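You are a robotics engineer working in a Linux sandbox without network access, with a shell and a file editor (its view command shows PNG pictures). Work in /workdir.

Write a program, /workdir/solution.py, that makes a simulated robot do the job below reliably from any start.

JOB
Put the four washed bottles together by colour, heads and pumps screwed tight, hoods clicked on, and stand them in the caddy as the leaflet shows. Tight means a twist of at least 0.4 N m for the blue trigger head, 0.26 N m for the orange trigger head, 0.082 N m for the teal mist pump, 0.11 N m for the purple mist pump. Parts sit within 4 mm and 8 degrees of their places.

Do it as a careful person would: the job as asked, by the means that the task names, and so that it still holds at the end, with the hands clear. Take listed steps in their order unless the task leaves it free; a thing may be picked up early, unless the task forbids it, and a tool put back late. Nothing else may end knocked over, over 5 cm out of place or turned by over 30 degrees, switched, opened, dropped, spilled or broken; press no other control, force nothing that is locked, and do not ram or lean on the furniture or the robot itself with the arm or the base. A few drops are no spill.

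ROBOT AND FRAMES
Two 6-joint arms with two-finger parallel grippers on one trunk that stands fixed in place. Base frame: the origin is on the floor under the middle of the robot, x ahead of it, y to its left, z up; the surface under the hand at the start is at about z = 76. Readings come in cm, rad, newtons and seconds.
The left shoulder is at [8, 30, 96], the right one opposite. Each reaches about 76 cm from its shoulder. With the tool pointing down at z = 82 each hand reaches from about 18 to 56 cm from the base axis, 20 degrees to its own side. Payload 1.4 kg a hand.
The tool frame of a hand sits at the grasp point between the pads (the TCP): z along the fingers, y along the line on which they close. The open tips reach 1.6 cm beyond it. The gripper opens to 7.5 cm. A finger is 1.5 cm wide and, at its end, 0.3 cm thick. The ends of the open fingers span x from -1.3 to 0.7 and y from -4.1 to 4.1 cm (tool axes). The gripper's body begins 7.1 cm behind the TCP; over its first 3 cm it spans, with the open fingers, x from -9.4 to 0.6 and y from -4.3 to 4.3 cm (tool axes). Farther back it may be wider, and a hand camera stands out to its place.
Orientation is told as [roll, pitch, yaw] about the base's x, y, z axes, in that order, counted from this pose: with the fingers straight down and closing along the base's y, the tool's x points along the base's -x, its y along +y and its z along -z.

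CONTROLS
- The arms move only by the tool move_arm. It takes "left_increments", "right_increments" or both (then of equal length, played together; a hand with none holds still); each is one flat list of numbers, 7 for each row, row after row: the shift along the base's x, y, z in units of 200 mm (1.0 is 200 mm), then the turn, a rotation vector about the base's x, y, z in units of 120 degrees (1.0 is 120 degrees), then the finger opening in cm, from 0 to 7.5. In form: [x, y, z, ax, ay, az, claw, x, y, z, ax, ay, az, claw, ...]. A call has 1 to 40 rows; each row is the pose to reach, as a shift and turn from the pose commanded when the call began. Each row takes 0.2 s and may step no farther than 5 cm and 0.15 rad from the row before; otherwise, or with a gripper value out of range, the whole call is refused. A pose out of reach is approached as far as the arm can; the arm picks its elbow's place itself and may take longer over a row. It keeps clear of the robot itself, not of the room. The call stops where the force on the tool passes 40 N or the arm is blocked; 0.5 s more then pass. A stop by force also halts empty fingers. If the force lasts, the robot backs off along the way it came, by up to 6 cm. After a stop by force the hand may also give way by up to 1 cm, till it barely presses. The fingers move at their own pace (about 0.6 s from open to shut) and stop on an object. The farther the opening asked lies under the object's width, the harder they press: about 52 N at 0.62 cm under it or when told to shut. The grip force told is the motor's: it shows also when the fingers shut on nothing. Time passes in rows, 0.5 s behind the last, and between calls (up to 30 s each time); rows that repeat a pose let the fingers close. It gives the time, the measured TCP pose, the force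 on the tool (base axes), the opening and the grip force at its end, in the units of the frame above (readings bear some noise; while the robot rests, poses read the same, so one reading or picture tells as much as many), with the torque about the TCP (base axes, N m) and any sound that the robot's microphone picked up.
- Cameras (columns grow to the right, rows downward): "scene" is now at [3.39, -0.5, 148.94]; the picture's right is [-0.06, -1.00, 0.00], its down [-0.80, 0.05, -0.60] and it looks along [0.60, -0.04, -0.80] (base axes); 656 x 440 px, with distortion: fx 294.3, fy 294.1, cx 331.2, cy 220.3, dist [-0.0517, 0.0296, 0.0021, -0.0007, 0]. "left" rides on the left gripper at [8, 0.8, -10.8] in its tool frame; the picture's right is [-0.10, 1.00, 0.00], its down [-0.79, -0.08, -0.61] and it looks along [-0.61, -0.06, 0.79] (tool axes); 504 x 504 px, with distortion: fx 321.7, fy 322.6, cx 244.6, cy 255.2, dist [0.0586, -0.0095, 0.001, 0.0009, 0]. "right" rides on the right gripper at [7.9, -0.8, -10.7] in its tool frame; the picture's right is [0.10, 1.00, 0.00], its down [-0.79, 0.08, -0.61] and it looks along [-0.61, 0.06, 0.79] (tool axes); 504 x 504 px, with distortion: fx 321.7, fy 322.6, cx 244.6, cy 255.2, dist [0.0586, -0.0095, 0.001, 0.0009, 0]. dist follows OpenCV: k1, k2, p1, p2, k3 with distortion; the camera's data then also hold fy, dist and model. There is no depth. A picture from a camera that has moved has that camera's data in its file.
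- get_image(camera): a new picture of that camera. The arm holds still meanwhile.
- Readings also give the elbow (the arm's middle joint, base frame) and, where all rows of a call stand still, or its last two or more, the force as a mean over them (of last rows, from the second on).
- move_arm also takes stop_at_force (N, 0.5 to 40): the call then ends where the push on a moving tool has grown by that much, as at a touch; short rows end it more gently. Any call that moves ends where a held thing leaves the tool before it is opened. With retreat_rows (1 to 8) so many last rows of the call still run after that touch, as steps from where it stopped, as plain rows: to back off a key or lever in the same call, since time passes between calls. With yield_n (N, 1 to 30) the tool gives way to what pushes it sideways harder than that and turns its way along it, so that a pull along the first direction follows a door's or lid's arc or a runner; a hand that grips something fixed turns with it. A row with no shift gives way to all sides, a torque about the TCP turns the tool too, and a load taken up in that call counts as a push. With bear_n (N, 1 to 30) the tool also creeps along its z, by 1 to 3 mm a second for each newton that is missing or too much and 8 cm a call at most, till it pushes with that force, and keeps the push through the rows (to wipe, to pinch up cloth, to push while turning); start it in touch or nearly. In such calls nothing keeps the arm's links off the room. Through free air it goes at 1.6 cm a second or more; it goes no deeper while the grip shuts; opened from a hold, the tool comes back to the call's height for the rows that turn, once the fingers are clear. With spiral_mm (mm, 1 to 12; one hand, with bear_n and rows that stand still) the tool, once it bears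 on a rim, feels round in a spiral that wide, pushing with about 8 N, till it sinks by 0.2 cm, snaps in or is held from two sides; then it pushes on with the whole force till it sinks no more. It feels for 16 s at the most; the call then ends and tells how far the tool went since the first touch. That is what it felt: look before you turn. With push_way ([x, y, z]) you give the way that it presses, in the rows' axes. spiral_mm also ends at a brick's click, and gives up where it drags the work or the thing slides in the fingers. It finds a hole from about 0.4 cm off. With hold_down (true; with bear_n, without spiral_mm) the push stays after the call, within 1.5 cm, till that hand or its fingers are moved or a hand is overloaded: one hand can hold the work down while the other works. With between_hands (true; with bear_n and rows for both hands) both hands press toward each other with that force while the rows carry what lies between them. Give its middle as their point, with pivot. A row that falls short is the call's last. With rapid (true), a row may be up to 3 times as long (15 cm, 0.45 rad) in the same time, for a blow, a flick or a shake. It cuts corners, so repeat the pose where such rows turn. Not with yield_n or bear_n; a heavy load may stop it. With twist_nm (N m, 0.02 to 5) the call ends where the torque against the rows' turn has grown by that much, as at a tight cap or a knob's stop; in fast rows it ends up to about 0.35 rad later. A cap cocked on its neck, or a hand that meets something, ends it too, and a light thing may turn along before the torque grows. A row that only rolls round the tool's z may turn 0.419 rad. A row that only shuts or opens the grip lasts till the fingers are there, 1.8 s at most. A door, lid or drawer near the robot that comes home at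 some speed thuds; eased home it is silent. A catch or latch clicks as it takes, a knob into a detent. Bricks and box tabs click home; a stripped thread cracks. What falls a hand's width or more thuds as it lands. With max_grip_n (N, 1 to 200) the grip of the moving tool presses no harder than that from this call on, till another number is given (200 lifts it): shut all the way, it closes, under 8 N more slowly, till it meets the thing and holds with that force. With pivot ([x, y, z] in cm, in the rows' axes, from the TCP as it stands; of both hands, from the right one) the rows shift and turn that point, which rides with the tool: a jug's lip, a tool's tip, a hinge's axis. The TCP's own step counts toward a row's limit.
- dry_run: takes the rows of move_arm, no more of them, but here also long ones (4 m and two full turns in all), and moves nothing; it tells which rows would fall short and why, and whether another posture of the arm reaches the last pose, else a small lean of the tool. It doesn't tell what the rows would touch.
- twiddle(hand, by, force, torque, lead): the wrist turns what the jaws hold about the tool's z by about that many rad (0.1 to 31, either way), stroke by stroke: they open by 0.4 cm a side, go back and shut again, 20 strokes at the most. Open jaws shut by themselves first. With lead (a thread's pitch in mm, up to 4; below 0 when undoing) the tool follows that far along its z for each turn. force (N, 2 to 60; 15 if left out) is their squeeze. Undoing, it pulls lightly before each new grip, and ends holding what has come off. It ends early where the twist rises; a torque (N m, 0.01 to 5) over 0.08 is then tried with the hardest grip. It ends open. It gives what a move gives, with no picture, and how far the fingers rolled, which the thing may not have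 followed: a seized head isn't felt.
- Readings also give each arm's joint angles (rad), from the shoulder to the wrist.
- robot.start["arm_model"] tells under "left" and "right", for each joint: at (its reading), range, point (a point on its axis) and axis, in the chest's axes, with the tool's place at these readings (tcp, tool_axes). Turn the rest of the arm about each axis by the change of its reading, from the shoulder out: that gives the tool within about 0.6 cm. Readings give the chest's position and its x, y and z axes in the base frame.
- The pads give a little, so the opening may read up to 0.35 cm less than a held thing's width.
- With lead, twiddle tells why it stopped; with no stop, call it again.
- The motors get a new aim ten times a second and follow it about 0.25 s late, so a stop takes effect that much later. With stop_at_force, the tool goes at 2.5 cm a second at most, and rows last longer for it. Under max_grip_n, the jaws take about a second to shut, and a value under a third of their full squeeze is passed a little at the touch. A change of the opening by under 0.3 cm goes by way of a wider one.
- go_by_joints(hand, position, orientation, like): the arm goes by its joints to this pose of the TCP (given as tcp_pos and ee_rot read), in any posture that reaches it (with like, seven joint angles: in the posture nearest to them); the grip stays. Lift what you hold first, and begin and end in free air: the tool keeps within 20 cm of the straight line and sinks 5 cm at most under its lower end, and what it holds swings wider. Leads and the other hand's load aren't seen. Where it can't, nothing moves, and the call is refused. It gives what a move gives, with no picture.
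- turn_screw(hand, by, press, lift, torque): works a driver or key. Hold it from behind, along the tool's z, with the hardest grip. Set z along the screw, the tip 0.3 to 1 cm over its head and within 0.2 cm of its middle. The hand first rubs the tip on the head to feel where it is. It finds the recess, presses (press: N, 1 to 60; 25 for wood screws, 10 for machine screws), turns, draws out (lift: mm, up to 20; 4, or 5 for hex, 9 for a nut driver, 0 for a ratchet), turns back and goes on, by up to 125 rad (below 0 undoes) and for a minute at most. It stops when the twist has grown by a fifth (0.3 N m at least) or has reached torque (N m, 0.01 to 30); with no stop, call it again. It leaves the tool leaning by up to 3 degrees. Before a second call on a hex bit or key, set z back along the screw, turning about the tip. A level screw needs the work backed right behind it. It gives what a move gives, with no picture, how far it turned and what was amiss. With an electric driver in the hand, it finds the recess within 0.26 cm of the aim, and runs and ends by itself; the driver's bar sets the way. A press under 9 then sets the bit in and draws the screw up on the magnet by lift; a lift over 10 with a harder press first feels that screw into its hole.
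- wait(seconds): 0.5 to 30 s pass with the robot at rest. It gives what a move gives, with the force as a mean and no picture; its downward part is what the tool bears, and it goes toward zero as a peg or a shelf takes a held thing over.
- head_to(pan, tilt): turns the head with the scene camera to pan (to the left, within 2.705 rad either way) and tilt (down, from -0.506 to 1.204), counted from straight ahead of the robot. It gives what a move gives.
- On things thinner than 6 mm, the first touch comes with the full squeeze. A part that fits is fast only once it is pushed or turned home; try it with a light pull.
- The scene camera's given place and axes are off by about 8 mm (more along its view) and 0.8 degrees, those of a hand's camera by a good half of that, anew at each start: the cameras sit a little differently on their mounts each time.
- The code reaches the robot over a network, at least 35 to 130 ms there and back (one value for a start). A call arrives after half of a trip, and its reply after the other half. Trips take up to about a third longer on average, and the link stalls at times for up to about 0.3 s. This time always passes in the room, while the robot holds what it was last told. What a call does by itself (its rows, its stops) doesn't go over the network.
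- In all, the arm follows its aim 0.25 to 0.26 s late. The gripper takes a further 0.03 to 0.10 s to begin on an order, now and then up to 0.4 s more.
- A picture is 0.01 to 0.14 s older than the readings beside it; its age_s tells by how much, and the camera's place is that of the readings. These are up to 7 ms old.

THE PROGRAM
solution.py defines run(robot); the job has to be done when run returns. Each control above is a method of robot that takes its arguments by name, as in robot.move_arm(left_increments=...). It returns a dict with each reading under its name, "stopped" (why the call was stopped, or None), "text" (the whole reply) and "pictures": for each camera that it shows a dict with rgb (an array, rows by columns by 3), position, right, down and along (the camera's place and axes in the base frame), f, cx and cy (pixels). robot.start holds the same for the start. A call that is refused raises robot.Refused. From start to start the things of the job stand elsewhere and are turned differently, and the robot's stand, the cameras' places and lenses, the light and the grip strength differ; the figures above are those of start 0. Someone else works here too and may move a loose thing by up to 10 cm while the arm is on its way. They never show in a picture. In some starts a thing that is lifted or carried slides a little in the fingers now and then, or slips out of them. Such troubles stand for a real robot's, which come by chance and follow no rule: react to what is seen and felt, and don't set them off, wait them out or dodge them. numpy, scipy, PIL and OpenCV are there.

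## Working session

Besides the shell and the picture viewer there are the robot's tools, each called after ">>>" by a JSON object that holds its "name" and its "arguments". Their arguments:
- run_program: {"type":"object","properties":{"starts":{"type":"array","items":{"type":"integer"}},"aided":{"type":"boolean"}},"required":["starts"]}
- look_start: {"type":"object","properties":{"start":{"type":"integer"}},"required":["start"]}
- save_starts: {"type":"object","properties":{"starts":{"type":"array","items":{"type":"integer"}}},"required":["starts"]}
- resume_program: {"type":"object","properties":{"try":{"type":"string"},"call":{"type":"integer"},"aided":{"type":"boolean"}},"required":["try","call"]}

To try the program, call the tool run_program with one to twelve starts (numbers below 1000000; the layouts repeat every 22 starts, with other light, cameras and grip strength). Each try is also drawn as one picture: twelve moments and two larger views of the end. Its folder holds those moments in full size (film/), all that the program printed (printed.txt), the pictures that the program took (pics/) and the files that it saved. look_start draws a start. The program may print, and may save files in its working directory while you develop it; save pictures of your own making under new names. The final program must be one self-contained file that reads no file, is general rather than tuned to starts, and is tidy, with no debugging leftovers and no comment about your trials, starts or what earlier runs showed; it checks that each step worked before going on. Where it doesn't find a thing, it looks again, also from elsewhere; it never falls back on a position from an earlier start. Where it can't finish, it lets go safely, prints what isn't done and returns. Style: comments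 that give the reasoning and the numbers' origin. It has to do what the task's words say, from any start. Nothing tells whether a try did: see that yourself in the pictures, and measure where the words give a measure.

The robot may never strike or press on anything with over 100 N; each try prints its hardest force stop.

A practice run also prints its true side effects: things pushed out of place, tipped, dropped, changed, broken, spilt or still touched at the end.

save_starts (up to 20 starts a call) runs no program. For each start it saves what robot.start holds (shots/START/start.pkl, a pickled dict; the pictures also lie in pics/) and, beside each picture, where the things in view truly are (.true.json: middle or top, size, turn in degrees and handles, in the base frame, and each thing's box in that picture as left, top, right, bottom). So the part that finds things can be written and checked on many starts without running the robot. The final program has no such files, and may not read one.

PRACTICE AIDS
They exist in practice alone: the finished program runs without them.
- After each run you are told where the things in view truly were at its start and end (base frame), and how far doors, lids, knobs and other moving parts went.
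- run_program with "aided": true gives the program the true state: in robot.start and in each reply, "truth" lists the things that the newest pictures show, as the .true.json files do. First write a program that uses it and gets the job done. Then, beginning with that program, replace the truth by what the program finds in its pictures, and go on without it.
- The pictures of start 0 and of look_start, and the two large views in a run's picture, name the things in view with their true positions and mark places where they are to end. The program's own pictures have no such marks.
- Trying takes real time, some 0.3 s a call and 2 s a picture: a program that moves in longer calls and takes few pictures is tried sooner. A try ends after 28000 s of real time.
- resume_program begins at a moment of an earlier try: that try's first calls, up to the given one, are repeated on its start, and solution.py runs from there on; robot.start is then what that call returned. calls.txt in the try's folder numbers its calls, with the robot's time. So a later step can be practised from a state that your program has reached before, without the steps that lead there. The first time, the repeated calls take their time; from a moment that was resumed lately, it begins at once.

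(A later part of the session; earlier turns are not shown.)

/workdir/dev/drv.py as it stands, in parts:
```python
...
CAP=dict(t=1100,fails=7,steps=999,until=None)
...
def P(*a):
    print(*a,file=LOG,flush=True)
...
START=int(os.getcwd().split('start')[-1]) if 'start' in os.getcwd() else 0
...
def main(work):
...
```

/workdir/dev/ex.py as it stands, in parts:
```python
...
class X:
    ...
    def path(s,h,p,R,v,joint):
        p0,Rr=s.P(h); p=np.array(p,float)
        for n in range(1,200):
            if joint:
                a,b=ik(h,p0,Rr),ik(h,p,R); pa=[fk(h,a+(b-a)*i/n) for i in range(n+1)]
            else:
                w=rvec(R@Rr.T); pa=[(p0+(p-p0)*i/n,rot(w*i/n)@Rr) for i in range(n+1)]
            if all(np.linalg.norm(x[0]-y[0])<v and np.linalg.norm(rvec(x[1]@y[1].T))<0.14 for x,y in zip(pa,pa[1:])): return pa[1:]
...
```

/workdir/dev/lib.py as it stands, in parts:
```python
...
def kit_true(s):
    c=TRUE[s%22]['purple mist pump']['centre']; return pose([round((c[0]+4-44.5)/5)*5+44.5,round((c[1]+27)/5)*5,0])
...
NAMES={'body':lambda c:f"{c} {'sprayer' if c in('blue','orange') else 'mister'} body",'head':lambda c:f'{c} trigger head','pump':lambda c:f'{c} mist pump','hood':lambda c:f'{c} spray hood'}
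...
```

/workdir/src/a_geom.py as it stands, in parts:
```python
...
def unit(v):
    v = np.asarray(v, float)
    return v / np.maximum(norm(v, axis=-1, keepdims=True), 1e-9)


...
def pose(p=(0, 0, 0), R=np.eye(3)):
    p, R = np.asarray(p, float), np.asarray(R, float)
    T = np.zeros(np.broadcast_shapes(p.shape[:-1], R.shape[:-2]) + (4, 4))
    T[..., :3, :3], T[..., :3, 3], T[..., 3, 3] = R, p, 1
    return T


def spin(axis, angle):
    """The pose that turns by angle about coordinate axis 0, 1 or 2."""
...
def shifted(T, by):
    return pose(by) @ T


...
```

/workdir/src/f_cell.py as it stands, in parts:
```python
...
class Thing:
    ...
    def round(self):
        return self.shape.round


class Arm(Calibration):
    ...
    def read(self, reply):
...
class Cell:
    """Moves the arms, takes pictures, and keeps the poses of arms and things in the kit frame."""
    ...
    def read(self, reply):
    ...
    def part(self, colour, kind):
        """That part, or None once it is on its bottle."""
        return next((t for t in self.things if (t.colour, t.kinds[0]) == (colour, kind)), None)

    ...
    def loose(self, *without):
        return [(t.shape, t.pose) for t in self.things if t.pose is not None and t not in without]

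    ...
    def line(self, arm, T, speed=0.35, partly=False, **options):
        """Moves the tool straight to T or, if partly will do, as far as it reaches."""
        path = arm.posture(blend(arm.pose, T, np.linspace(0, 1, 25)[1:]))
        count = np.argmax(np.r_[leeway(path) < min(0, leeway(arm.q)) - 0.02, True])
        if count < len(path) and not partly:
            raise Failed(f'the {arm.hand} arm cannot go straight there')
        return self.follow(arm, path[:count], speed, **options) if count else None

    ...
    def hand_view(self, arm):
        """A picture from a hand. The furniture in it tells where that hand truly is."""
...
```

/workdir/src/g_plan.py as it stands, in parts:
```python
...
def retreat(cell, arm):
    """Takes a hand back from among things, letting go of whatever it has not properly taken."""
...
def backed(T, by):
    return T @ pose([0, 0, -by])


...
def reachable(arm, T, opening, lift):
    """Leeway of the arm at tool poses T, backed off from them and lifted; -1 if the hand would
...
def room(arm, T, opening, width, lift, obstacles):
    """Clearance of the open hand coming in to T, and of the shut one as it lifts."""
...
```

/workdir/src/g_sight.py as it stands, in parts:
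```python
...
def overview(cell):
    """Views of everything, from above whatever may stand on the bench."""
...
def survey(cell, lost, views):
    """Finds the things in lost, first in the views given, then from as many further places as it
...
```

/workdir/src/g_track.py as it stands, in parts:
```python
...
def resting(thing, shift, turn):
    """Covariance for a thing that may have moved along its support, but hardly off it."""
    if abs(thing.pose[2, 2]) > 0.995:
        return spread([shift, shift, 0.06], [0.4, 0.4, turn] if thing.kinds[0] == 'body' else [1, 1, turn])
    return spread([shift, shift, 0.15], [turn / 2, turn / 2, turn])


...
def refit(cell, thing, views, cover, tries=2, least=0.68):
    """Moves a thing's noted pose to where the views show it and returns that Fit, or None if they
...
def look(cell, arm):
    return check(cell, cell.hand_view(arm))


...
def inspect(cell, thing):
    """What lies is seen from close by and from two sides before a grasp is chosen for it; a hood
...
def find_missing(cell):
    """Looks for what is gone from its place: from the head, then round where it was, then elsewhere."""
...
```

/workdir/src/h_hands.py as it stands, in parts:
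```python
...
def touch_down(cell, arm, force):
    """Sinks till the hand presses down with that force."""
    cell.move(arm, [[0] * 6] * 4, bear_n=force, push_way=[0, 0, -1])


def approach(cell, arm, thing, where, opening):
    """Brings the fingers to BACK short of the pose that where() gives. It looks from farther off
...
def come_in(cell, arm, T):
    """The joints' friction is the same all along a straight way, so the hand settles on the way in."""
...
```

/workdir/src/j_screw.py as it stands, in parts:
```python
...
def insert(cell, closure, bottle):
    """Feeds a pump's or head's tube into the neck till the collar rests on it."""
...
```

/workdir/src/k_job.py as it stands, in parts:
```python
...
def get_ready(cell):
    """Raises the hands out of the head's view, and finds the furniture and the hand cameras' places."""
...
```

```bash
cd /workdir; cat src/j_screw.py src/k_job.py; cat dev/drv.py dev/lib.py
```

```text
# ---------------------------------------------------------------------------------------------
# Screwing. A bottle on the mat just spins along, and beside the upper hand there is no room for
# a second one down there. So one stroke on the mat starts the thread, and the rest is done in
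# the air, with the other hand round the bottle.
# ---------------------------------------------------------------------------------------------

TIGHT = {'blue': 0.4, 'orange': 0.26, 'teal': 0.082, 'purple': 0.11}  # N m, from the job
AIR_STROKE = 2.4


def on_neck(closure, bottle):
    """Whether a collar rests on a bottle's neck or on its lip, with the tube inside."""
    T = inv(bottle.pose) @ closure.pose
    return bottle.standing and norm(T[:2, 3]) < 0.8 and -0.8 < T[2, 3] - LOOSE[closure.kinds[0]] < 1.2 and T[2, 2] > 0.93


def seated(closure, bottle):
    """A collar that is caught on the lip stands 0.75 to 0.85 cm higher than one that is over the neck."""
    return (inv(bottle.pose) @ closure.pose)[2, 3] < LOOSE[closure.kinds[0]] + 0.42


def seat(cell, arm, bottle):
    """Lowers a held collar over the neck, in which the tube already is. It has some 1.5 mm of play;
    if it lands on the lip, it hops round in a ring. Sliding would only rock the light bottle."""
    closure = arm.held
    for hop in np.vstack([0 * UP, ring(0.2, 0, sides=3), -ring(0.2, 0, sides=3), ring(0.38, 0, sides=8)]):
        upright = swing(closure.pose[:3, 2], bottle.pose[:3, 2]) @ closure.pose[:3, :3]
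        T = pose(at(bottle.pose, LOOSE[closure.kinds[0]] * UP) + hop, upright) @ inv(arm.grip)
        cell.settle(arm, shifted(T, 1.15 * UP), 0.08, arm.grip[:3, 3])
        creep(cell, arm, shifted(T, 0.3 * UP))
        touch_down(cell, arm, 4)
        cell.note('text', 'SEAT', hop, (inv(bottle.pose) @ closure.pose)[:3, 3])
        if seated(closure, bottle):
            return
        cell.line(arm, shifted(arm.pose, 0.5 * UP))
    raise Failed(f'the {closure} does not go over its neck')


def insert(cell, closure, bottle):
    """Feeds a pump's or head's tube into the neck till the collar rests on it."""
    kind, (_, neck, lip) = closure.kinds[0], BODIES[bottle.colour]
    drop = lip + 0.6 + TUBE[kind] - LOOSE[kind]  # the tube's tip 0.6 over the lip
    arm, goal = fetch_for(cell, closure, bottle, LOOSE[kind], drop, twisting=2)
    goal = inv(bottle.pose) @ goal
    bring(cell, arm, bottle.pose @ goal, drop, bottle, exactly=True)
    for height in (drop - 2.5, 1.4):
        creep(cell, arm, shifted(bottle.pose @ goal @ inv(arm.grip), height * UP))
        sight(cell, arm, bottle)
        axis = inv(bottle.pose) @ closure.pose
        if norm(at(axis, (lip - axis[2, 3]) * UP)[:2]) > neck:
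            raise Failed(f'the tube of the {closure} missed the neck')
    seat(cell, arm, bottle)


def turn(cell, arm, by, speed=1.0, **options):
    """Turns what is held clockwise about its own axis."""
    angles = np.linspace(0, by, int(abs(by) / 0.05) + 2)[1:]
    return cell.follow(arm, arm.posture(arm.held.pose @ spin(2, -angles) @ inv(arm.grip)), speed, **options)


def turning_room(arm, thing, tool, obstacles):
    """How far back and how far on an arm can turn a standing thing with that grasp."""
    found = []
    for way in (-1, 1):
        q = arm.posture(thing.pose @ spin(2, -way * np.arange(1, 44) * 0.1) @ tool)
        free = (leeway(q) > 0.1) & (clearance(arm, q, 3.0, obstacles) > 0.4)
        found.append(0.1 * np.argmin(np.r_[free, False]))
    return found


def twisting_pick(cell, thing, bottle):
    """A grasp from straight above that can turn a pump or head through the longest stroke, or None."""
    # The collar sinks as it is screwed on, so the fingertips keep that much farther off the shoulder.
    others = FIXTURES + cell.loose(thing, bottle)
    obstacles, found = others + [(bottle.shape, shifted(bottle.pose, 0.6 * UP))] * (thing is not bottle), []
    for arm in cell.free_arms():
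        grasps = Grasps(thing.shape, thing.pose, 3000, Goal(thing.pose, 3, from_above=True))
        grasps.keep(grasps.twists)
        for pick in find_picks(arm, thing.shape, thing.pose, 3, obstacles, grasps)[:12]:
            back, on = turning_room(arm, thing, pick.tool, others)
            found.append((pick.merit + 3 * min(back + on, MAT_STROKE) + 0.3 * on, pick))
    return max(found, key=lambda f: f[0], default=(0, None))[1]


def start_thread(cell, closure, bottle):
    """Turns a pump or head that sits on its neck till the bottle hangs from it."""
    arm, kind, obstacles = cell.holder(closure), closure.kinds[0], FIXTURES + cell.loose(closure, bottle)
    if arm and not (arm.pick.twists and sum(turning_room(arm, closure, inv(arm.grip), obstacles)) > 2.8):
        if not seated(closure, bottle):
            seat(cell, arm, bottle)
        return let_go(cell, arm)
    if not arm:
        pick = twisting_pick(cell, closure, bottle)
        if not pick:  # the bottle has to move first, and for that the closure comes off again
            pick = find_transfer(cell, closure, TUBE[kind] + 1, stopovers(cell, closure))
            if not pick:
                raise Failed(f'no hand reaches the {closure}')
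            bottle.stationed = False
            return take(cell, closure, pick)
        grasp(cell, closure, pick)
        arm = pick.arm
    park(cell, cell.other(arm))
    see_held(cell, arm, look(cell, arm))
    for force in (10, 14, 18):
        arm.refuge = shifted(arm.pose, (TUBE[kind] + 1.5) * UP)
        if not seated(closure, bottle):
            seat(cell, arm, bottle)
        back, on = turning_room(arm, closure, inv(arm.grip), obstacles)
        back = min(back, max(MAT_STROKE - on, 0))
        arm.refuge = None
        turn(cell, arm, -back)
        touch_down(cell, arm, 5)
        turn(cell, arm, min(back + on, MAT_STROKE), bear_n=force, push_way=[0, 0, -1])
        down, standing = arm.pose, closure.pose @ pose(-LOOSE[kind] * UP)
        creep(cell, arm, shifted(down, 3 * UP))
        view, supports = cell.hand_view(arm), []
        see_held(cell, arm, view)
        for bottle.pose in (closure.pose @ pose(-STARTED[kind] * UP), standing):
            level(bottle)
            cover = without_spin(bottle, spread(0.15, 0.7))
            supports.append(Fit([view], [(bottle.shape, bottle.pose)], bottle.middle, cover, in_the_way(cell, bottle), 3).support)
        cell.note('text', 'hanging, standing', supports)
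        if supports[0] > max(supports[1], 0.7):
            bottle.kinds += (kind,)
            cell.things.remove(closure)
            arm.held, arm.grip = bottle, arm.grip @ pose(-STARTED[kind] * UP)
            return arm.locate()
        arm.refuge = shifted(down, (TUBE[kind] + 1.5) * UP)
        see_resting(cell, arm, bottle, view)
    raise Failed(f'the thread of the {closure} does not take')


def find_meeting(cell, arm):
    """A pose in the air for the held bottle, at the start of a stroke, and a Pick for the other
    hand, such that both hands have room all through the stroke. That hand comes a little from
    below, which it can when the bottle's bottom is swung toward it and away from the robot."""
    other, shape, count = cell.other(arm), arm.held.shape, 20000
    places = RNG.uniform([28, -15, 86], [48, 15, 98], (count, 3))
    tilts = RNG.normal([-30 * SIDE[arm.hand], -15, 0], [12, 10, 0], (count, 3)) * DEG
    T = unrolled(arm, arm.base @ pose(places, rot(tilts)), arm.grip)
    sweep = spin(2, np.linspace(AIR_STROKE, -AIR_STROKE, 7) / 2) @ inv(arm.grip)
    ease = leeway(arm.posture(T[:, None] @ sweep[::2])).min(1)
    T, ease = T[np.argsort(-ease)[:count // 2]], -np.sort(-ease)[:count // 2]
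    grasps = Grasps(shape, pose(99 * UP), 30000, handles=['body'])
    height, lean = grasps.tool[:, 2, 3], np.arccos(-grasps.tool[:, 2, 2])
    grasps.keep((height > 2.2) & (height < (3.3 if shape.round else 4.5)) & (lean > (95 if shape.round else 80) * DEG)
                & (grasps.merit > grasps.merit.max() - 0.2))
    i, k = RNG.integers(len(T), size=60000), RNG.integers(len(grasps.tool), size=60000)
    tools = T[i] @ grasps.tool[k]
    ease = np.minimum(ease[i], np.minimum(*(leeway(other.posture(backed(tools, back))) for back in (0, 7))))
    obstacles, best = FIXTURES + cell.loose(arm.held), (0.8, None)
    for j in np.argsort(-2 * np.minimum(ease, 0.35) - T[i, 2, 2] - RNG.uniform(0, 0.1, len(i)))[:300]:
        holding = other.posture(np.array([backed(tools[j], back) for back in (0, 3.5, 7)]))
        turning = arm.posture(T[i[j]] @ sweep)
        gap = min(clearance(other, holding, FULL_OPEN, obstacles + arm.shapes(turning[0])).min(),
                  clearance(arm, turning, arm.opening, obstacles + other.shapes(holding[0], FULL_OPEN)).min(),
                  gaps(carry(T[i[j]], shape.skin(0.7)), obstacles, 2).min())
        best = (gap, j) if ease[j] > 0.1 and gap > best[0] else best
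        if best[0] > 1.7:
            break
    if best[1] is None:
        raise Failed('no room for both hands at the bottle')
    pick = Pick(other, grasps, k[best[1]], 0, 0)
    pick.tool, pick.opening = spin(2, -AIR_STROKE / 2) @ pick.tool, FULL_OPEN
    return T[i[best[1]]] @ spin(2, AIR_STROKE / 2), pick


def tighten(cell, bottle):
    """Screws a started pump or head home while the other hand holds the bottle."""
    arm = cell.holder(bottle)
    if not (arm and arm.pick.twists):
        pick = twisting_pick(cell, bottle, bottle) if bottle.standing and not arm else None
        if not pick:
            return restation(cell, bottle)
        take(cell, bottle, pick)
        arm = pick.arm
    other = cell.other(arm)
    start, pick = find_meeting(cell, arm)
    park(cell, other)
    cell.jaws(other, FULL_OPEN)
    travel(cell, arm, arm.posture(start @ inv(arm.grip)))
    see_held(cell, arm, cell.hand_view(arm))
    travel(cell, other, other.posture(backed(bottle.pose @ pick.tool, 6.5)))
    start, view = arm.pose, cell.hand_view(other)
    doubt = spread(0.2, 1) + other.doubt(other.q, bottle.middle) + arm.doubt(arm.q, bottle.middle)
    if not refit(cell, bottle, [view], 2 * doubt, 4):
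        raise Failed(f'the {other.hand} hand does not see the {bottle}')
    other.pick, other.refuge = pick, other.pose
    come_in(cell, other, bottle.pose @ pick.tool)
    screw_home(cell, arm, start, pick.width)
    bottle.tight = True
    arm.grip = arm.grip @ pose((STARTED[bottle.kinds[1]] - SEAT[bottle.kinds[1]]) * UP)
    retreat(cell, other)
    park(cell, other)


def screw_home(cell, arm, start, width):
    """The twist rises over the thread's last 30 degrees and then meets a hard stop. It is read to
    some 0.1 N m, so the aim lies well above what the job asks. The holding hand grips only so hard
    that it slips at a little more (at 0.47 times force times width), which spares the thread."""
    other = cell.other(arm)
    aim = 1.5 * TIGHT[arm.held.colour] + 0.2
    for _ in range(8):
        cell.jaws(other, 0, (aim + 0.25) / (0.47 * width / 100))
        if abs(other.opening - width + 0.1) > 0.4:
            raise Failed(f'the {other.hand} hand missed the {arm.held}')
        done, careful, reached = 0.0, 0, 0
        while done < AIR_STROKE - 0.1:
            before = arm.pose
            if careful:
                stopped = turn(cell, arm, 0.05)
            else:
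                stopped = turn(cell, arm, AIR_STROKE - done, 0.7, twist_nm=0.22)
            done += max(norm(rotvec(arm.pose[:3, :3] @ before[:3, :3].T)), 0.04)
            twist = (arm.torque - other.torque) @ arm.held.pose[:3, 2] / 2
            cell.note('text', f'twist {twist:.2f} done {done:.2f}')
            careful = 3 if stopped or twist > 0.2 else max(careful - 1, 0)
            reached = reached + 1 if twist > aim else 0
            if reached == 2:
                return
        cell.jaws(other, FULL_OPEN)
        turn(cell, arm, -norm(rotvec(arm.pose[:3, :3] @ start[:3, :3].T)))
        cell.settle(arm, start, 0.15, at(arm.grip, 3 * UP))
    raise Failed(f'the {arm.held} does not come tight')


# ---------------------------------------------------------------------------------------------
# The job
# ---------------------------------------------------------------------------------------------

def press(cell, arm, bottle, forces):
    """A hood snaps on at 8 to 10 N."""
    for force in forces:
        if not bottle.clicked:
            touch_down(cell, arm, force)


def put_hood(cell, hood, bottle):
    """Sets a hood over its pump and, if it is held from straight above, presses it on."""
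    arm, goal = fetch_for(cell, hood, bottle, HOOD_SEAT, 2.5, twisting=4)
    T = bring(cell, arm, goal, 2.5, bottle, exactly=not arm.pick.twists)
    creep(cell, arm, shifted(T, 1.0 * UP))
    cell.settle(arm, shifted(T, 0.8 * UP))
    press(cell, arm, bottle, (6, 12, 16) if arm.pick.twists else (3,))
    if not bottle.clicked and (inv(bottle.pose) @ hood.pose)[2, 3] > HOOD_SEAT + 0.9:
        raise Failed(f'the {hood} does not go over its pump')
    bottle.kinds += ('hood',)
    cell.things.remove(hood)
    arm.held = bottle
    arm.grip = inv(arm.pose) @ bottle.pose
    let_go(cell, arm)


def click_hood(cell, bottle):
    """A hood that is held a little askew does not snap, or pops off again. Let go, it rights itself
    under the fingertips."""
    tools, opening, found = turned(pose((bottle.shape.high[2] + FINGERTIP) * UP) @ TOOL_DOWN), np.full(24, 0.8), []
    for arm in cell.arms.values() if bottle.standing and not cell.holder(bottle) else ():
        T = bottle.pose @ tools
        leeways, gap = reachable(arm, T, opening, 3), room(arm, T, opening, opening, 0, standing_by(cell, arm, bottle))
        usable = np.flatnonzero((leeways > 0.08) & (gap > 0.3))
        found += [(comfort(arm, T[i], leeways[i], gap[i]), arm, tools[i]) for i in usable]
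    if not found:
        return restation(cell, bottle)
    _, arm, tool = max(found, key=lambda f: f[0])
    approach(cell, arm, bottle, lambda: bottle.pose @ tool, opening[0])
    come_in(cell, arm, backed(bottle.pose @ tool, 0.7))
    press(cell, arm, bottle, (6, 12, 16, 20))
    retreat(cell, arm)
    if not bottle.clicked:
        raise Failed(f'the hood of the {bottle} does not click on')


def place_in_caddy(bottle):
    """The leaflet shows both nozzles pointing to the left."""
    return pose([0, HOLES[bottle.colour][0], CADDY_FLOOR]) @ spin(2, np.pi / 2)


def stowed(bottle):
    """The job allows 4 mm and 8 degrees. A hole leaves its bottle only 1 mm of play, so one that
    looks down in it is in its place; the nozzle's turn is seen to about 2 degrees."""
    T = inv(place_in_caddy(bottle)) @ bottle.pose
    return norm(T[:3, 3]) < 0.6 and T[2, 2] > np.cos(5 * DEG) and (bottle.round or T[0, 0] > np.cos(5 * DEG))


def stow(cell, bottle):
    T, depth = place_in_caddy(bottle), CADDY_TOP - CADDY_FLOOR
    arm, goal = fetch(cell, bottle, Goal(turned(T) if bottle.round else T, depth + 0.6))
    T = bring(cell, arm, goal, depth + 0.6, exactly=True)
    cell.line(arm, shifted(T, 0.3 * UP), stop_at_force=12)
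    touch_down(cell, arm, 4)
    if bottle.pose[2, 3] > CADDY_FLOOR + depth / 3:  # caught on the hole's rim
        cell.move(arm, [[0] * 6] * 4, bear_n=10, push_way=[0, 0, -1], spiral_mm=4)
        cell.note('text', 'SPIRAL', bottle.pose[:3, 3])
        touch_down(cell, arm, 4)
    sight(cell, arm, None)
    if bottle.pose[2, 3] > CADDY_FLOOR + depth / 3:
        raise Failed(f'the {bottle} does not go into its hole')
    let_go(cell, arm)
    if not cell.other(arm).parked:
        see_resting(cell, cell.other(arm), bottle, look(cell, cell.other(arm)))
    if not stowed(bottle):
        raise Failed(f'the {bottle} does not stand right in the caddy')


def next_step(cell, colour):
    """What is to be done next for one colour: a description, the function and its things."""
    bottle, closure, hood = (cell.part(colour, kind) for kind in ('body', CLOSURE[colour], 'hood'))
    for thing in filter(None, (bottle, closure, hood)):
        if thing.missing:
            return f'find the {thing}', give_up, thing
    if closure:
        return f'screw the {closure} on', start_thread if on_neck(closure, bottle) else insert, closure, bottle
    if not bottle.tight:
        return f'tighten the {colour} {CLOSURE[colour]}', tighten, bottle
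    if hood:
        return f'put the {hood} on', put_hood, hood, bottle
    if 'hood' in bottle.kinds and not bottle.clicked:
        return f'click the {colour} hood on', click_hood, bottle
    if cell.holder(bottle) or not stowed(bottle):
        return f'stand the {bottle} in the caddy', stow, bottle


def give_up(_, thing):
    raise Failed(f'the {thing} is nowhere to be seen')


def get_ready(cell):
    """Raises the hands out of the head's view, and finds the furniture and the hand cameras' places."""
    for arm in cell.arms.values():
        cell.line(arm, shifted(arm.pose, max(0, 97.5 - arm.pose[2, 3]) * UP), 1)
        cell.follow(arm, densely([arm.q, PARKED]))
    for pan, tilt in ((None, None), (0, 0.9), (-0.3, 0.9), (0.3, 0.9), (0, 0.65)):
        if pan is not None:
            cell.read(cell.robot.head_to(pan=pan, tilt=tilt))
        if cell.find_kit():
            break
    else:
        raise Failed('the caddy is nowhere to be seen')
    for arm in cell.arms.values():
        any(cell.find_fingers(arm) for _ in range(3))


def work(cell):
    """Takes the colours in the leaflet's order, pumps before heads. After three failures with one
    it goes on to the others and comes back, since one thing may lie in another's way."""
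    failures, in_a_row, checked = dict.fromkeys(CLOSURE, 0), 0, False
    while True:
        left = [colour for colour in CLOSURE if failures[colour] < 12 and next_step(cell, colour)]
        if checked and not left:
            return
        colour = min(left, key=lambda c: failures[c] // 3, default=None)
        try:
            for arm in cell.arms.values():
                retreat(cell, arm) if in_a_row else None
                if arm.snagged:
                    unload(cell, arm)
                if arm.held and (arm.held.colour != colour or in_a_row > 1):
                    set_aside(cell, arm)
            if colour:
                find_missing(cell)
                what, step, *things = next_step(cell, colour) or (None, None)
                cell.note('text', 'STEP', what)
                step and step(cell, *things)
            else:
                look_over(cell)
            in_a_row, checked = 0, not colour
        except Failed as reason:
            print(f'{reason}; trying again')
            cell.note('text', 'FAILED', reason)
            in_a_row += 1
            for c in [colour] if colour else failures:
                failures[c] += 1
            checked = in_a_row > 40


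def look_over(cell):
    """A last look at the caddy, with the hands clear afterwards."""
    view = look_at(cell, cell.free_arms(), area((-3, 3), (-13, 13)) + 6 * UP, 30)
    for bottle in cell.things if view else ():
        if not bottle.missing and stowed(bottle):
            level(bottle)
            bottle.missing = not refit(cell, bottle, [view], resting(bottle, 0.15, 3), least=0.55)
    park(cell, *cell.arms.values())


def run(robot):
    cell = Cell(robot)
    try:
        get_ready(cell)
        survey(cell, cell.things, overview(cell))
        work(cell)
    except Failed as reason:
        print(reason)
    undone = [step[0] for step in (next_step(cell, colour) for colour in CLOSURE) if step]
    print('Not done: ' + ', '.join(undone) if undone else 'All four bottles stand finished in the caddy.')
# development driver: logging, overlays, checkpoints
import lib
from lib import *
import traceback,contextlib
LOG=None
CAP=dict(t=1100,fails=7,steps=999,until=None)
class Stop(BaseException): pass
def P(*a):
    print(*a,file=LOG,flush=True)
class Logged:
    def __init__(s,robot,n=0): s.r=robot; s.start=robot.start; s.Refused=robot.Refused; s.n=n; s.truth={}; s.keep(robot.start); s.npic=0; s.t0=None
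    def keep(s,r):
        for o in r.get('truth') or []: s.truth[o['name']]=o
    def __getattr__(s,name):
        f=getattr(s.r,name)
        def call(**k):
            r=f(**k); s.n+=1; s.keep(r)
            if r.get('t') is not None:
                if s.t0 is None: s.t0=r['t']
                if r['t']-s.t0>CAP['t']: raise Stop('time cap')
            if name=='get_image': s.npic+=1; P(f' #{s.n} pic {k["camera"]}'); return r
            hs=[h for h in SIDE if h+'_increments' in k or k.get('hand')==h]
            o={a:b for a,b in k.items() if 'incr' not in a}
            ex=[l for l in r['text'].split('\n') if not l.startswith(('left_','right_','chest','head pan','t:','left joints','right joints'))]
            P(f" #{s.n} t{r.get('t')} {name if name!='move_arm' else ''}",*[f"{h[0]} n{len(k.get(h+'_increments',[]))//7} p{r[h+'_tcp_pos']} F{r[h+'_ft_force']} T{r[h+'_torque']} o{r[h+'_opening']}/{r[h+'_grip_force']}" for h in hs],o or '',ex or '', 'STOP '+r['stopped'] if r.get('stopped') else '')
            return r
        return call
NF=[0,0,0]
START=int(os.getcwd().split('start')[-1]) if 'start' in os.getcwd() else 0
def note(self,what,*args):
    if what=='text':
        P('  ',*args)
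        if args[0]=='STEP':
            NF[1]+=1; P(f'   cpu {time.process_time():.0f}'); checkpoint(self,f's{NF[1]}',reply={k:v for k,v in self.reply.items() if k!='pictures'})
            if NF[1]>CAP['steps'] or CAP['until'] and CAP['until'](self,args[1]): raise Stop('step cap')
        if args[0]=='FAILED':
            NF[2]+=1; checkpoint(self,f'f{NF[2]}',reply={k:v for k,v in self.reply.items() if k!='pictures'})
            if NF[2]>=CAP['fails']: raise Stop('failure cap')
        return
    if what=='pick': return P('   PICK',args[0],desc(args[1],args[0].pose),*args[2:])
    thing,views,fit=args
    NF[0]+=1; T=fit.move@thing.pose
    st=step_between(thing.pose,T,thing.middle); tr=''
    if self.robot.truth:
        try:
            o=self.robot.truth[NAMES[thing.kinds[0]](thing.colour)]; sh=model(thing.colour,thing.kinds[:1],False)
            tr=f"TRUE err{at(T,(sh.low+sh.high)/2)-at(inv(kit_true(START)),o['centre'])} tilt{o.get('tilt')}"
        except KeyError: pass
    P(f'  fit{NF[0]} {thing} n{fit.count} sup{fit.support:.2f} d{st[:3]} r{(st[3:]/DEG).round(1)} -> {T[:3,3]} ax{T[:3,2]}',tr)
    ims=[]
    for v in views[:4]:
        uv,d=v.project(thing.middle[None]); w=float(np.clip(v.f/d[0]*(np.ptp(thing.shape.corners[:,2])+4),60,400)); sc=400/w
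        try: im=overlay(v,[(thing.shape,T)],sc,(uv[0,0]-w/2,uv[0,1]-w/2,w,w),px=4)
        except Exception: continue
        if im.size: ims.append(label(im,f'{NF[0]} #{self.robot.n} {thing} {fit.support:.2f}'))
    os.makedirs('fits',exist_ok=True)
    try: grid(ims,len(ims),f'fits/{NF[0]:03d}.jpg')
    except Exception: pass
Cell.note=note
def checkpoint(cell,name,**extra):
    st={k:v for k,v in vars(cell).items() if k not in('robot','reply','views')}
    pickle.dump((cell.robot.n,st,extra),open(f'cp_{name}.pkl','wb')); P(f'CHECKPOINT {name} call {cell.robot.n}')
def restore(robot,run,name):
    n,st,extra=pickle.load(open(f'/workdir/runs/{run}/cp_{name}.pkl','rb'))
    robot.n=n; cell=Cell(robot); vars(cell).update(st); cell.read(robot.start if 'left_opening' in robot.start else extra['reply']); return cell,extra
def main(work):
    def run(robot):
        global LOG
        LOG=open('log.txt','w'); t=time.process_time()
        try: work(Logged(robot))
        except Stop as e: P('STOPPED',e); print('dev stop:',e)
        except Exception: P(traceback.format_exc()); print(traceback.format_exc()[-600:])
        import resource; P('cpu',time.process_time()-t,'MB',resource.getrusage(resource.RUSAGE_SELF).ru_maxrss//1024)
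    return run
def from_truth(cell):
    tr=cell.robot.truth; c=tr['purple mist pump']['centre']; K=pose([round((c[0]+4-44.5)/5)*5+44.5,round((c[1]+27)/5)*5,0]); cell.K=K
    for c in CLOSURE:
        for k in ('body',CLOSURE[c])+(('hood',) if CLOSURE[c]=='pump' else ()):
            t=Thing(c,k); o=tr[NAMES[k](c)]; cell.things.append(t)
            if o.get('tilt',9)<2: t.pose=upright_pose(o,k,K)
def tru(cell,*things):
    for c,k in things:
        o=cell.robot.truth[NAMES[k](c)]; P('   TRUE',c,k,at(inv(cell.K),o['centre']),'yaw',o['yaw'],'tilt',o['tilt'],o['foot_top_z'])
# loads src/*.py into one namespace (as the final file will be)
import os
os.environ.setdefault('OPENBLAS_NUM_THREADS','1')
import glob,pickle,time,sys
for _f in sorted(glob.glob('/workdir/src/*.py')): exec(compile(open(_f).read(),_f,'exec'),globals())
from logs import load,grid,label
np.set_printoptions(precision=2,suppress=True,linewidth=170)
def overlay(v,parts,sc=1,crop=None,blockers=(),col=(0,255,0),px=3,im=None,gain=True):
    if im is None:
        g=min(2.2,200/np.percentile(v.rgb,97)) if gain else 1
        im=cv2.resize(np.clip(v.rgb[...,::-1]*max(g,1),0,255).astype(np.uint8),None,fx=sc,fy=sc,interpolation=cv2.INTER_CUBIC)
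    if parts:
        t=Trace(v,parts,np.zeros(3),list(blockers),px)
        for u in t.uv: cv2.circle(im,tuple(np.round(((u+.5)*sc-.5)*4).astype(int)),2 if sc<2 else 4,col,-1,cv2.LINE_AA,2)
    if crop is not None:
        x,y,w,h=[int(c*sc) for c in crop]; im=cv2.copyMakeBorder(im,2000,2000,2000,2000,0)[2000+y:2000+y+h,2000+x:2000+x+w].copy()
    return im
KITXY={}
for s in range(22):
    import json
    for c in ('scene','left','right'):
        for o in json.load(open(f'/workdir/shots/{s}/pics/000_{c}.true.json'))['things']:
            KITXY.setdefault(s,{})[o['name']]=o
TRUE=KITXY
def kit_true(s):
    c=TRUE[s%22]['purple mist pump']['centre']; return pose([round((c[0]+4-44.5)/5)*5+44.5,round((c[1]+27)/5)*5,0])
def ortho(v,K,origin,du,dv,w,h,res=10):
    u,t=np.meshgrid(np.arange(int(w*res))/res,np.arange(int(h*res))/res)
    P=np.array(origin)+u[...,None]*np.array(du)+t[...,None]*np.array(dv)
    uv,_=v.project(carry(K,P.reshape(-1,3)))
    return cv2.remap(v.rgb,uv.reshape(u.shape+(2,)).astype(np.float32),None,cv2.INTER_CUBIC)
def toolpose(s,h): return pose(s[h+'_tcp_pos'],Rotation.from_euler('xyz',s[h+'_ee_rot']).as_matrix())@TOOL_DOWN
def thing_pose(o):
    return pose(o['centre'])@spin(2,o['yaw']*DEG)
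def regviews(name,s,pick=lambda l:True):
    L=load(name); out,mounts=pickle.load(open(f'/workdir/runs/{name}/reg.pkl','rb')); K=kit_true(s); R=[]
    for i,l in enumerate(L):
        if i not in out or not pick(l): continue
        v=View(l['pic'],out[i][0]); v.i,v.log,v.tool,v.name=i,l,out[i][1],name
        if l['cam']!='scene':
            I=inv(mounts[l['cam']]); v.robot=[(x,A,.15) for x,A in fingers(I,l['state'][l['cam']+'_opening'])]+[(PALM,I,.3),(Shape([Solid(box((-9,1),(-12,12),(-9,-6.3)))]),I,0)]
        v.truth={o['name']:{**o,'centre':at(inv(K),o['centre'])} for o in list(TRUE[s%22].values())+list(l.get('truth') or []) if 'centre' in o}
        R.append(v)
    return R
NAMES={'body':lambda c:f"{c} {'sprayer' if c in('blue','orange') else 'mister'} body",'head':lambda c:f'{c} trigger head','pump':lambda c:f'{c} mist pump','hood':lambda c:f'{c} spray hood'}
def upright_pose(o,kind,K):
    c=at(inv(K),o['centre']); z=o['foot_top_z'][0]
    if kind in('body','hood'): return pose([c[0],c[1],ground(c) if z<76.8 else z])
    if kind=='pump': return pose([c[0],c[1],o['foot_top_z'][1]-3.2])
    T=pose([c[0],c[1],o['foot_top_z'][1]-5.3])@spin(2,np.pi+o['yaw']*DEG); return T@pose([-.6,0,0])
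class FakeRobot:
    def __init__(s,start): s.start=pickle.load(open(f'/workdir/shots/{start}/start.pkl','rb'))
def fake_cell(s):
    cell=Cell(FakeRobot(s)); K=kit_true(s); cell.arms={h:Arm(h,inv(K)) for h in SIDE}; cell.read(cell.reply)
    for a in cell.arms.values(): a.q=PARKED.copy(); a.locate()
    for t in cell.things:
        o=TRUE[s%22][NAMES[t.kinds[0]](t.colour)]
        if o.get('tilt',9)<2: t.pose=upright_pose(o,t.kinds[0],K)
    return cell
def getthing(cell,c,k): return [t for t in cell.things if t.colour==c and t.kinds[0]==k][0]
def desc(p,T):
    if p is None: return None
    f=lambda A:f"tilt{np.degrees(np.arccos(-A[2,2])):.0f} az{np.degrees(np.arctan2(A[1,2],A[0,2])):.0f} p{A[:3,3].round(1)} lw{leeway(p.arm.posture(A)):.2f}"
    return f"{p.arm.hand} {p.what} m{p.merit:.1f} op+{p.opening-p.width:.1f} z{p.tool[2,3]:.1f} | {f(T@p.tool)}"+(f" -> {f(p.goal@p.tool)}" if p.goal is not None else '')
def load_survey(run):
    views,truth=pickle.load(open(f'/workdir/runs/{run}/views.pkl','rb'))
    for v in views: v.tones=v.tones.astype(np.float32); v.rgb=v.rgb.astype(np.float32)
    return views,truth
def truth_err(th,T,s,truth=None):
    o=(truth or TRUE[s%22])[NAMES[th.kinds[0]](th.colour)]; K=kit_true(s); sh=model(th.colour,th.kinds[:1],False)
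    c=at(T,(sh.low+sh.high)/2)-at(inv(K),o['centre']); return norm(c),np.degrees(np.arccos(np.clip(T[2,2],-1,1)))-o.get('tilt',0)
```

```bash
cd /workdir; cat dev/top.py dev/w5.py dev/w1.py dev/w2.py; cat dev/e.sh dev/sm.sh dev/fs.py; ls runs | tail -30
```

```text
from w1 import *
COL={'blue':(220,120,40),'orange':(30,130,240),'teal':(150,170,20),'purple':(200,60,150),'white':(245,245,245),'tube':(200,200,200),'leg':(40,40,40),'dark':(60,60,60),'':(90,90,90)}
def topview(shapes,xs=(-21,24),ys=(-50,-6),sc=8,outline=()):
    W,H=int((ys[1]-ys[0])*sc),int((xs[1]-xs[0])*sc); im=np.full((H,W,3),(110,130,150),np.uint8)
    px=lambda p:np.c_[(ys[1]-p[:,1])*sc,(xs[1]-p[:,0])*sc].round().astype(np.int32)
    cv2.fillConvexPoly(im,cv2.convexHull(px(MAT.corners)),(70,90,120))
    sol=[(carry(T,s.corners),s.paint) for sh,T in shapes for s in sh.solids]
    for c,p in sorted(sol,key=lambda a:a[0][:,2].mean()):
        h=cv2.convexHull(px(c))
        if p=='grey' or c[:,2].max()>100: cv2.polylines(im,[h],True,(255,255,0),1)
        else: cv2.fillConvexPoly(im,h,COL.get(p,(150,150,150))); cv2.polylines(im,[h],True,(0,0,0),1)
    for sh,T in outline:
        for s in sh.solids: cv2.polylines(im,[cv2.convexHull(px(carry(T,s.corners)))],True,(0,255,0),1)
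    return im
if __name__=='__main__':
    ims=[]
    for s in map(int,sys.argv[1:]):
        cell,run=cp(s); ims.append(label(topview(FURNITURE+[(TRAY,TRAY_POSE)]+cell.loose(),(-9,19),(-48,-8),8),f'{s} cx{-cell.base[0,3]:.0f} cy{-cell.base[1,3]:.0f}'))
    grid(ims,4,'/workdir/v/a.png')
# offline: free every thing that has no route
from w1 import *
import lib
def fix(cell):
    for t in cell.things: t.missing=False
    for a in cell.arms.values(): a.pick=a.refuge=None; a.q=PARKED.copy(); a.locate()
    cell.wary=False; cell.heard=''
    return cell
class Done(Exception): pass
T0=[0]
def fake_draw(cell,thing,pick,way):
    print('   DRAW',desc(pick,thing.pose),'way',[(T[:3,3]-(thing.pose@pick.tool)[:3,3]).round(1).tolist()+[round(np.degrees(norm(rotvec(T[:3,:3]@(thing.pose@pick.tool)[:3,:3].T))))] for T in way],f'{time.time()-T0[0]:.0f}s'); raise Done
def fake_push(cell,thing,arm,T,stroke,out):
    d=out@inv(thing.pose)
    print('   PUSH',arm.hand,'tip',at(T,[0,0,1.4]).round(1),'z',T[:3,2],'stroke',stroke[:2].round(1),'->',at(out,thing.shape.centre).round(1),f'turn{np.degrees(np.arctan2(d[1,0],d[0,0])):.0f}',f'{time.time()-T0[0]:.0f}s')
    thing.pose=out
lib.draw_out,lib.push=fake_draw,fake_push
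def finish(cell,c):
    b=cell.part(c,'body')
    for t in [t for t in cell.things if t.colour==c and t is not b]: b.kinds+=t.kinds; cell.things.remove(t)
    b.tight=True; b.pose=place_in_caddy(b)
def upto(s,colour):
    cell=fix(cp(int(s))[0])
    for c in CLOSURE:
        if c[0]==colour[0]: return cell
        finish(cell,c)
def free(cell,t,s):
    for k in range(7):
        T0[0]=time.time()
        lift=lift_needed(cell,t,t.pose)
        if lift and find_transfer(cell,t,lift,stopovers(cell,t)):
            if k: print('   free')
            break
        if not k: print(s,t,t.middle.round(1),t.pose[:3,2],flush=True)
        try: work_free(cell,t)
        except Done: break
        except Failed as e: print('   FAILED',e,f'{time.time()-T0[0]:.0f}s'); break
if __name__=='__main__':
  for a in sys.argv[1:]:
    s,*cs=a.split(':')
    for c in CLOSURE:
        if cs and c[0] not in cs[0]: continue
        cell=upto(s,c)
        for t in cell.things:
            if t.colour==c and not t.standing: free(cell,t,s)
from lib import *
def cp(s,name='surveyed',run=None):
    run=run or glob.glob(f'/workdir/runs/02[012]_start{s}')[0].split('/')[-1]
    n,st,extra=pickle.load(open(f'/workdir/runs/{run}/cp_{name}.pkl','rb'))
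    cell=Cell(FakeRobot(s%22)); vars(cell).update(st); cell.read(extra['reply']); return cell,run
def agree(cell,view,thing,T):
    towards=at(inv(T),view.pose[:3,3])-thing.shape.centre
    points,white,_=(t[np.argmax(SIDES@towards)] for t in looks(thing.shape))
    points=carry(T,points[~white]); n=len(points)
    points=points[view.shows(points,[(s,A,.3) for s,A in FURNITURE+cell.loose(thing)+[(TRAY,TRAY_POSE)]])]
    return len(points)/n,len(points),lookup(view.paint(thing.colour),view.project(points)[0]).mean() if len(points) else 0
if __name__=='__main__':
  R=[];att=[]
  for s in range(22):
    if s==15: continue
    cell,run=cp(s); views,_=load_survey(run)
    for t in cell.things:
        if t.pose[2,2]<.9: att.append(f"{s}:{t.colour[0]}{t.kinds[0][:2]} t{np.degrees(np.arccos(t.pose[2,2])):.0f} r{np.degrees(np.arctan2(t.pose[2,1],-t.pose[2,0])):.0f} p{t.pose[:3,3].round(1)}")
        for k,v in enumerate(views):
            sh,n,a=agree(cell,v,t,t.pose); u=RNG.uniform(0,7)
            if n>=8 and sh>.4:
                b=agree(cell,v,t,shifted(t.pose,3*np.array([np.cos(u),np.sin(u),0])))
                R.append((a,b[2],s,k,str(t),n,norm(v.pose[:3,3]-t.middle)))
  R.sort(); print(len(R)); [print(np.round(r[:2],2),*r[2:6],round(r[6])) for r in R[:14]]
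  print(np.percentile([r[0] for r in R],[1,5,25,50]),np.percentile([r[1] for r in R],[25,50,75,90]))
  print('\n'.join(att))
from w5 import *
def sim_move(cell,th,goal):
    for k in range(4):
        t=time.time(); p,direct=find_route(cell,th,goal)
        if p is None: print('   FAIL',th,th.pose[:3,3],f'{time.time()-t:.1f}s'); return False
        if VERB or not direct or p.merit<8: print('  ',th,'' if direct else 'STOP',desc(p,th.pose),f'{time.time()-t:.1f}s')
        th.pose=p.goal
        if direct: return True
    print('   LOOP',th)
VERB='-v' in sys.argv
def job(s):
    cell=fix(cp(s)[0]); print('start',s)
    for c,k in CLOSURE.items():
        b,cl=cell.part(c,'body'),cell.part(c,k)
        T,m,stays=stations(cell,b)
        if not len(T): print('   no station',c); continue
        if VERB: print('  st',stays,len(T),m.max().round(1),T[:,:2,3].min(0),T[:,:2,3].max(0))
        if not stays and not sim_move(cell,b,Goal(turned(T,8),3,np.repeat(m,8))): b.pose=T[0]
        if not sim_move(cell,cl,Goal(turned(b.pose@pose([0,0,LOOSE[k]]),48),TUBE[k]+1.75,twisting=2)): cl.pose=b.pose@pose([0,0,LOOSE[k]])
        b.pose=cl.pose@pose([0,0,-LOOSE[k]]); b.kinds+=(k,); b.tight=True; cell.things.remove(cl)
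        if k=='pump':
            h=cell.part(c,'hood')
            sim_move(cell,h,Goal(turned(b.pose@pose([0,0,HOOD_SEAT])),2.8,from_above=True))
            b.kinds+=('hood',); cell.things.remove(h)
        G=pose([0,HOLES[c][0],CADDY_FLOOR])@spin(2,np.pi/2)
        sim_move(cell,b,Goal(turned(G) if b.round else G,4.1))
if __name__=='__main__':
    for s in sys.argv[1:]:
        if s[0]!='-': job(int(s))
#!/bin/bash
# edit script from stdin, kept in /tmp/last_edit.py
(echo "import sys; sys.path.insert(0,'/workdir/dev')"; echo "from ed import *"; cat) > /tmp/last_edit.py
rm -rf /tmp/src_bak; cp -r /workdir/src /tmp/src_bak
python /tmp/last_edit.py || { cp /tmp/src_bak/*.py /workdir/src/; echo "EDIT ROLLED BACK"; }
#!/bin/bash
# summary of runs: steps, failures, stops
for d in /workdir/runs/$1*; do echo "== $(basename $d) $(grep -c . $d/log.txt) lines; $(grep -oE '^ #[0-9]+ t[0-9.]+' $d/log.txt | tail -1) $(grep -E '^cpu' $d/log.txt)"
grep -E "FAILED|MISSING|Traceback|Error|STOP (?!the torque)${2:+|$2}" $d/log.txt | cut -c1-${3:-200}; grep STOP $d/log.txt | grep -v "torque grew" | sed -E 's/^ (#[0-9]+) .*STOP/  \1 STOP/' | cut -c1-160; tail -1 $d/printed.txt; done
# condensed log: steps, picks, failures and doubtful fits
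import sys,re,glob
import numpy as np
def errs(l):
    m=re.search(r'TRUE err\[([^\]]*)\]',l); return np.array(m.group(1).split(),float) if m else np.zeros(3)
run=sys.argv[1]; a=int(sys.argv[2]) if len(sys.argv)>2 else 0; b=int(sys.argv[3]) if len(sys.argv)>3 else 99999; n=0; last=''
for l in open(f'/workdir/runs/{run}/log.txt'):
    m=re.match(r' #(\d+)',l)
    if m: n=int(m.group(1))
    if not a<=n<=b: continue
    l=l.rstrip(); out=None
    if re.match(r'  fit\d',l):
        sup=float(re.search(r'sup([\d.]+)',l).group(1))
        if sup<.8 or np.linalg.norm(errs(l)[:2])>.45: out=re.sub(r' +',' ',re.sub(r' r\[.*?\]','',l))
    elif m:
        if 'STOP' in l and 'torque grew' not in l: out='STOP '+l.split('STOP')[1][:90]
        elif 'heard' in l: out=re.search(r"heard[^']*",l).group(0)
    elif not re.match(r'   (cpu|twist)|CHECK',l) and ' search ' not in l: out=re.sub(r' +',' ',l)
    if out and out!=last: print(n,out[:170]); last=out
020_start0
020_start1
020_start2
020_start3
020_start4
020_start5
020_start6
021_start10
021_start12
021_start13
021_start14
021_start7
021_start8
021_start9
022_start11
022_start16
022_start17
022_start18
022_start19
022_start20
022_start21
023_start13
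023_start15
023_start20
024_start2
024_start24
024_start26
024_start31
024_start35
024_start42
```

```bash
cd /workdir/dev; python - <<'E'
import re
s=open('w1.py').read()
s=s.replace("vars(cell).update(st); cell.read(extra['reply']); return cell,run","""vars(cell).update(st)
    for t in cell.things:
        for k in ('stationed','clicked','inspected'): vars(t).setdefault(k,False)
    for a in cell.arms.values():
        for k,v in (('snagged',False),('pick',None),('refuge',None)): vars(a).setdefault(k,v)
    cell.read({'text':'',**extra['reply']}); return cell,run""")
open('w1.py','w').write(s)
s=open('w2.py').read()
s=s.replace("2.8,from_above=True","2.5,twisting=4")
open('w2.py','w').write(s)
E
python top.py 0 1 2 3 5 6 7 8 10 12 16 17; ls -la ../v/a.png
```

```text
-rw-r--r-- 1 agent agent 119486 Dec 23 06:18 ../v/a.png
```

View /workdir/v/a.png

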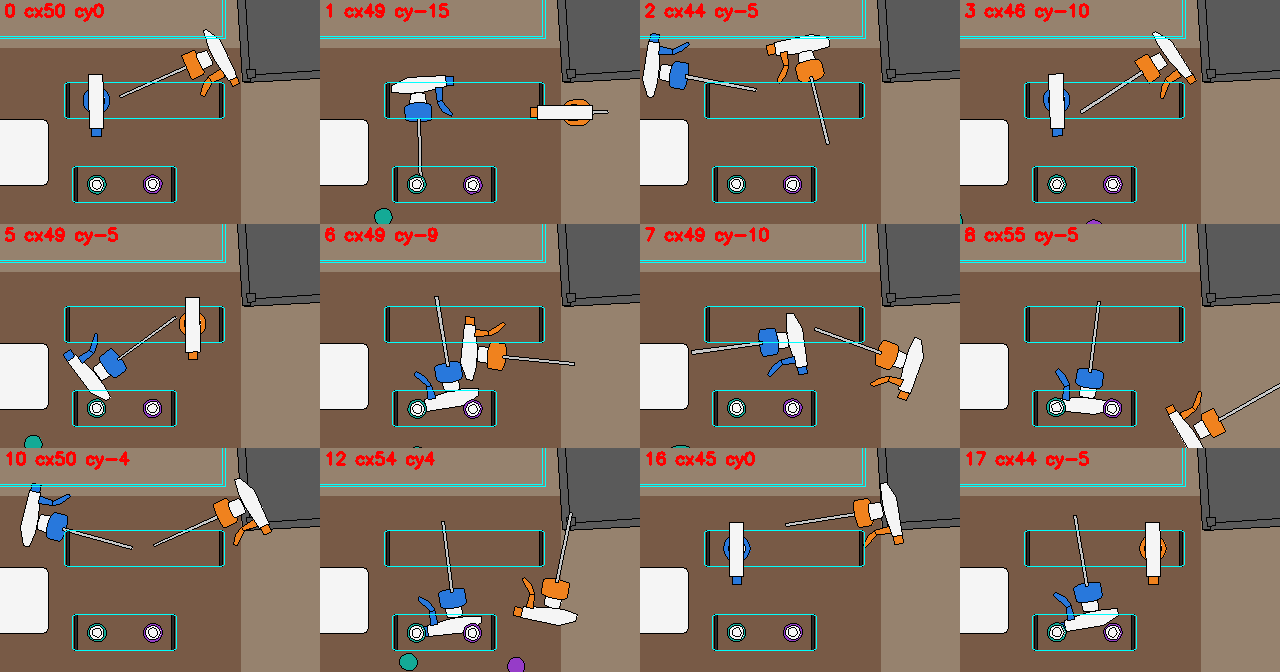

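```bash
cd /workdir/dev; cat > dragtest.py <<'E'
from drv import *
def truth(cell,t):
    o=cell.robot.truth[NAMES[t.kinds[0]](t.colour)]; return at(inv(kit_true(START)),o['centre']),o['yaw'],o.get('tilt')
def dragtest(robot,variants):
    cell=Cell(robot); get_ready(cell); survey(cell,cell.things,overview(cell))
    t=cell.part('orange','head'); arm=cell.arms['right']; inspect(cell,t)
    for tilt,roll,force,sign in variants:
        try:
            side=np.sign(t.pose[2,1]); local=np.array([0.3,0.88*side,4.35])
            az=np.arange(36)*10*DEG
            def tools(): return backed(pose(at(t.pose,local)+0.6*UP)@spin(2,az)@spin(1,-tilt*DEG)@spin(2,roll*DEG)@TOOL_DOWN,FINGERTIP)
            T=tools(); z=np.zeros(len(T))
            lw=reachable(arm,T,z,3); gap=room(arm,T,z,z,0,FIXTURES+cell.loose(t))
            k=np.argmax(np.minimum(lw,.3)+np.minimum(gap,1)-9*(lw<.1)); P('VARIANT',tilt,roll,force,'az',k*10,lw[k],gap[k],T[k][:3,2])
            approach(cell,arm,t,lambda:tools()[k],0); come_in(cell,arm,tools()[k]); look(cell,arm)
            a=truth(cell,t); touch_down(cell,arm,force); p0=arm.pose[:3,3].copy()
            P('tip over target',at(arm.pose,[0,0,FINGERTIP])-at(t.pose,local))
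            way=-sign*unit(arm.pose[:3,2]*[1,1,0])
            cell.line(arm,shifted(arm.pose,3*way),0.15,bear_n=force,push_way=[0,0,-1])
            p1=arm.pose[:3,3].copy(); look(cell,arm); b=truth(cell,t)
            P('DRAG hand',p1-p0,'thing',b[0]-a[0],'yaw',a[1],b[1],'tilt',a[2],b[2]); print('DRAG',tilt,roll,force,(p1-p0).round(1),(b[0]-a[0]).round(1),a[1],b[1])
            cell.line(arm,shifted(arm.pose,3*UP)); retreat(cell,arm)
            t.pose=shifted(t.pose,(b[0]-a[0])*[1,1,0]); refit(cell,t,[cell.hand_view(arm)],resting(t,.8,10),6,.8) or setattr(t,'missing',True); find_missing(cell)
        except Failed as e: P('FAILED',e); print(e); retreat(cell,arm)
E
cat > ../solution.py <<'E'
import sys
sys.path.insert(0,'/workdir/dev')
from drv import *
import dragtest
CAP.update(t=600,fails=6)
V={8:[(55,90,3,1),(37,0,3,-1),(55,90,8,1),(37,0,8,1)],18:[(37,0,3,1),(55,-90,5,-1),(10,0,5,1),(55,-90,5,1)]}
run=main(lambda r:dragtest.dragtest(r,V[START]))
E
```

```text
(no output)
```

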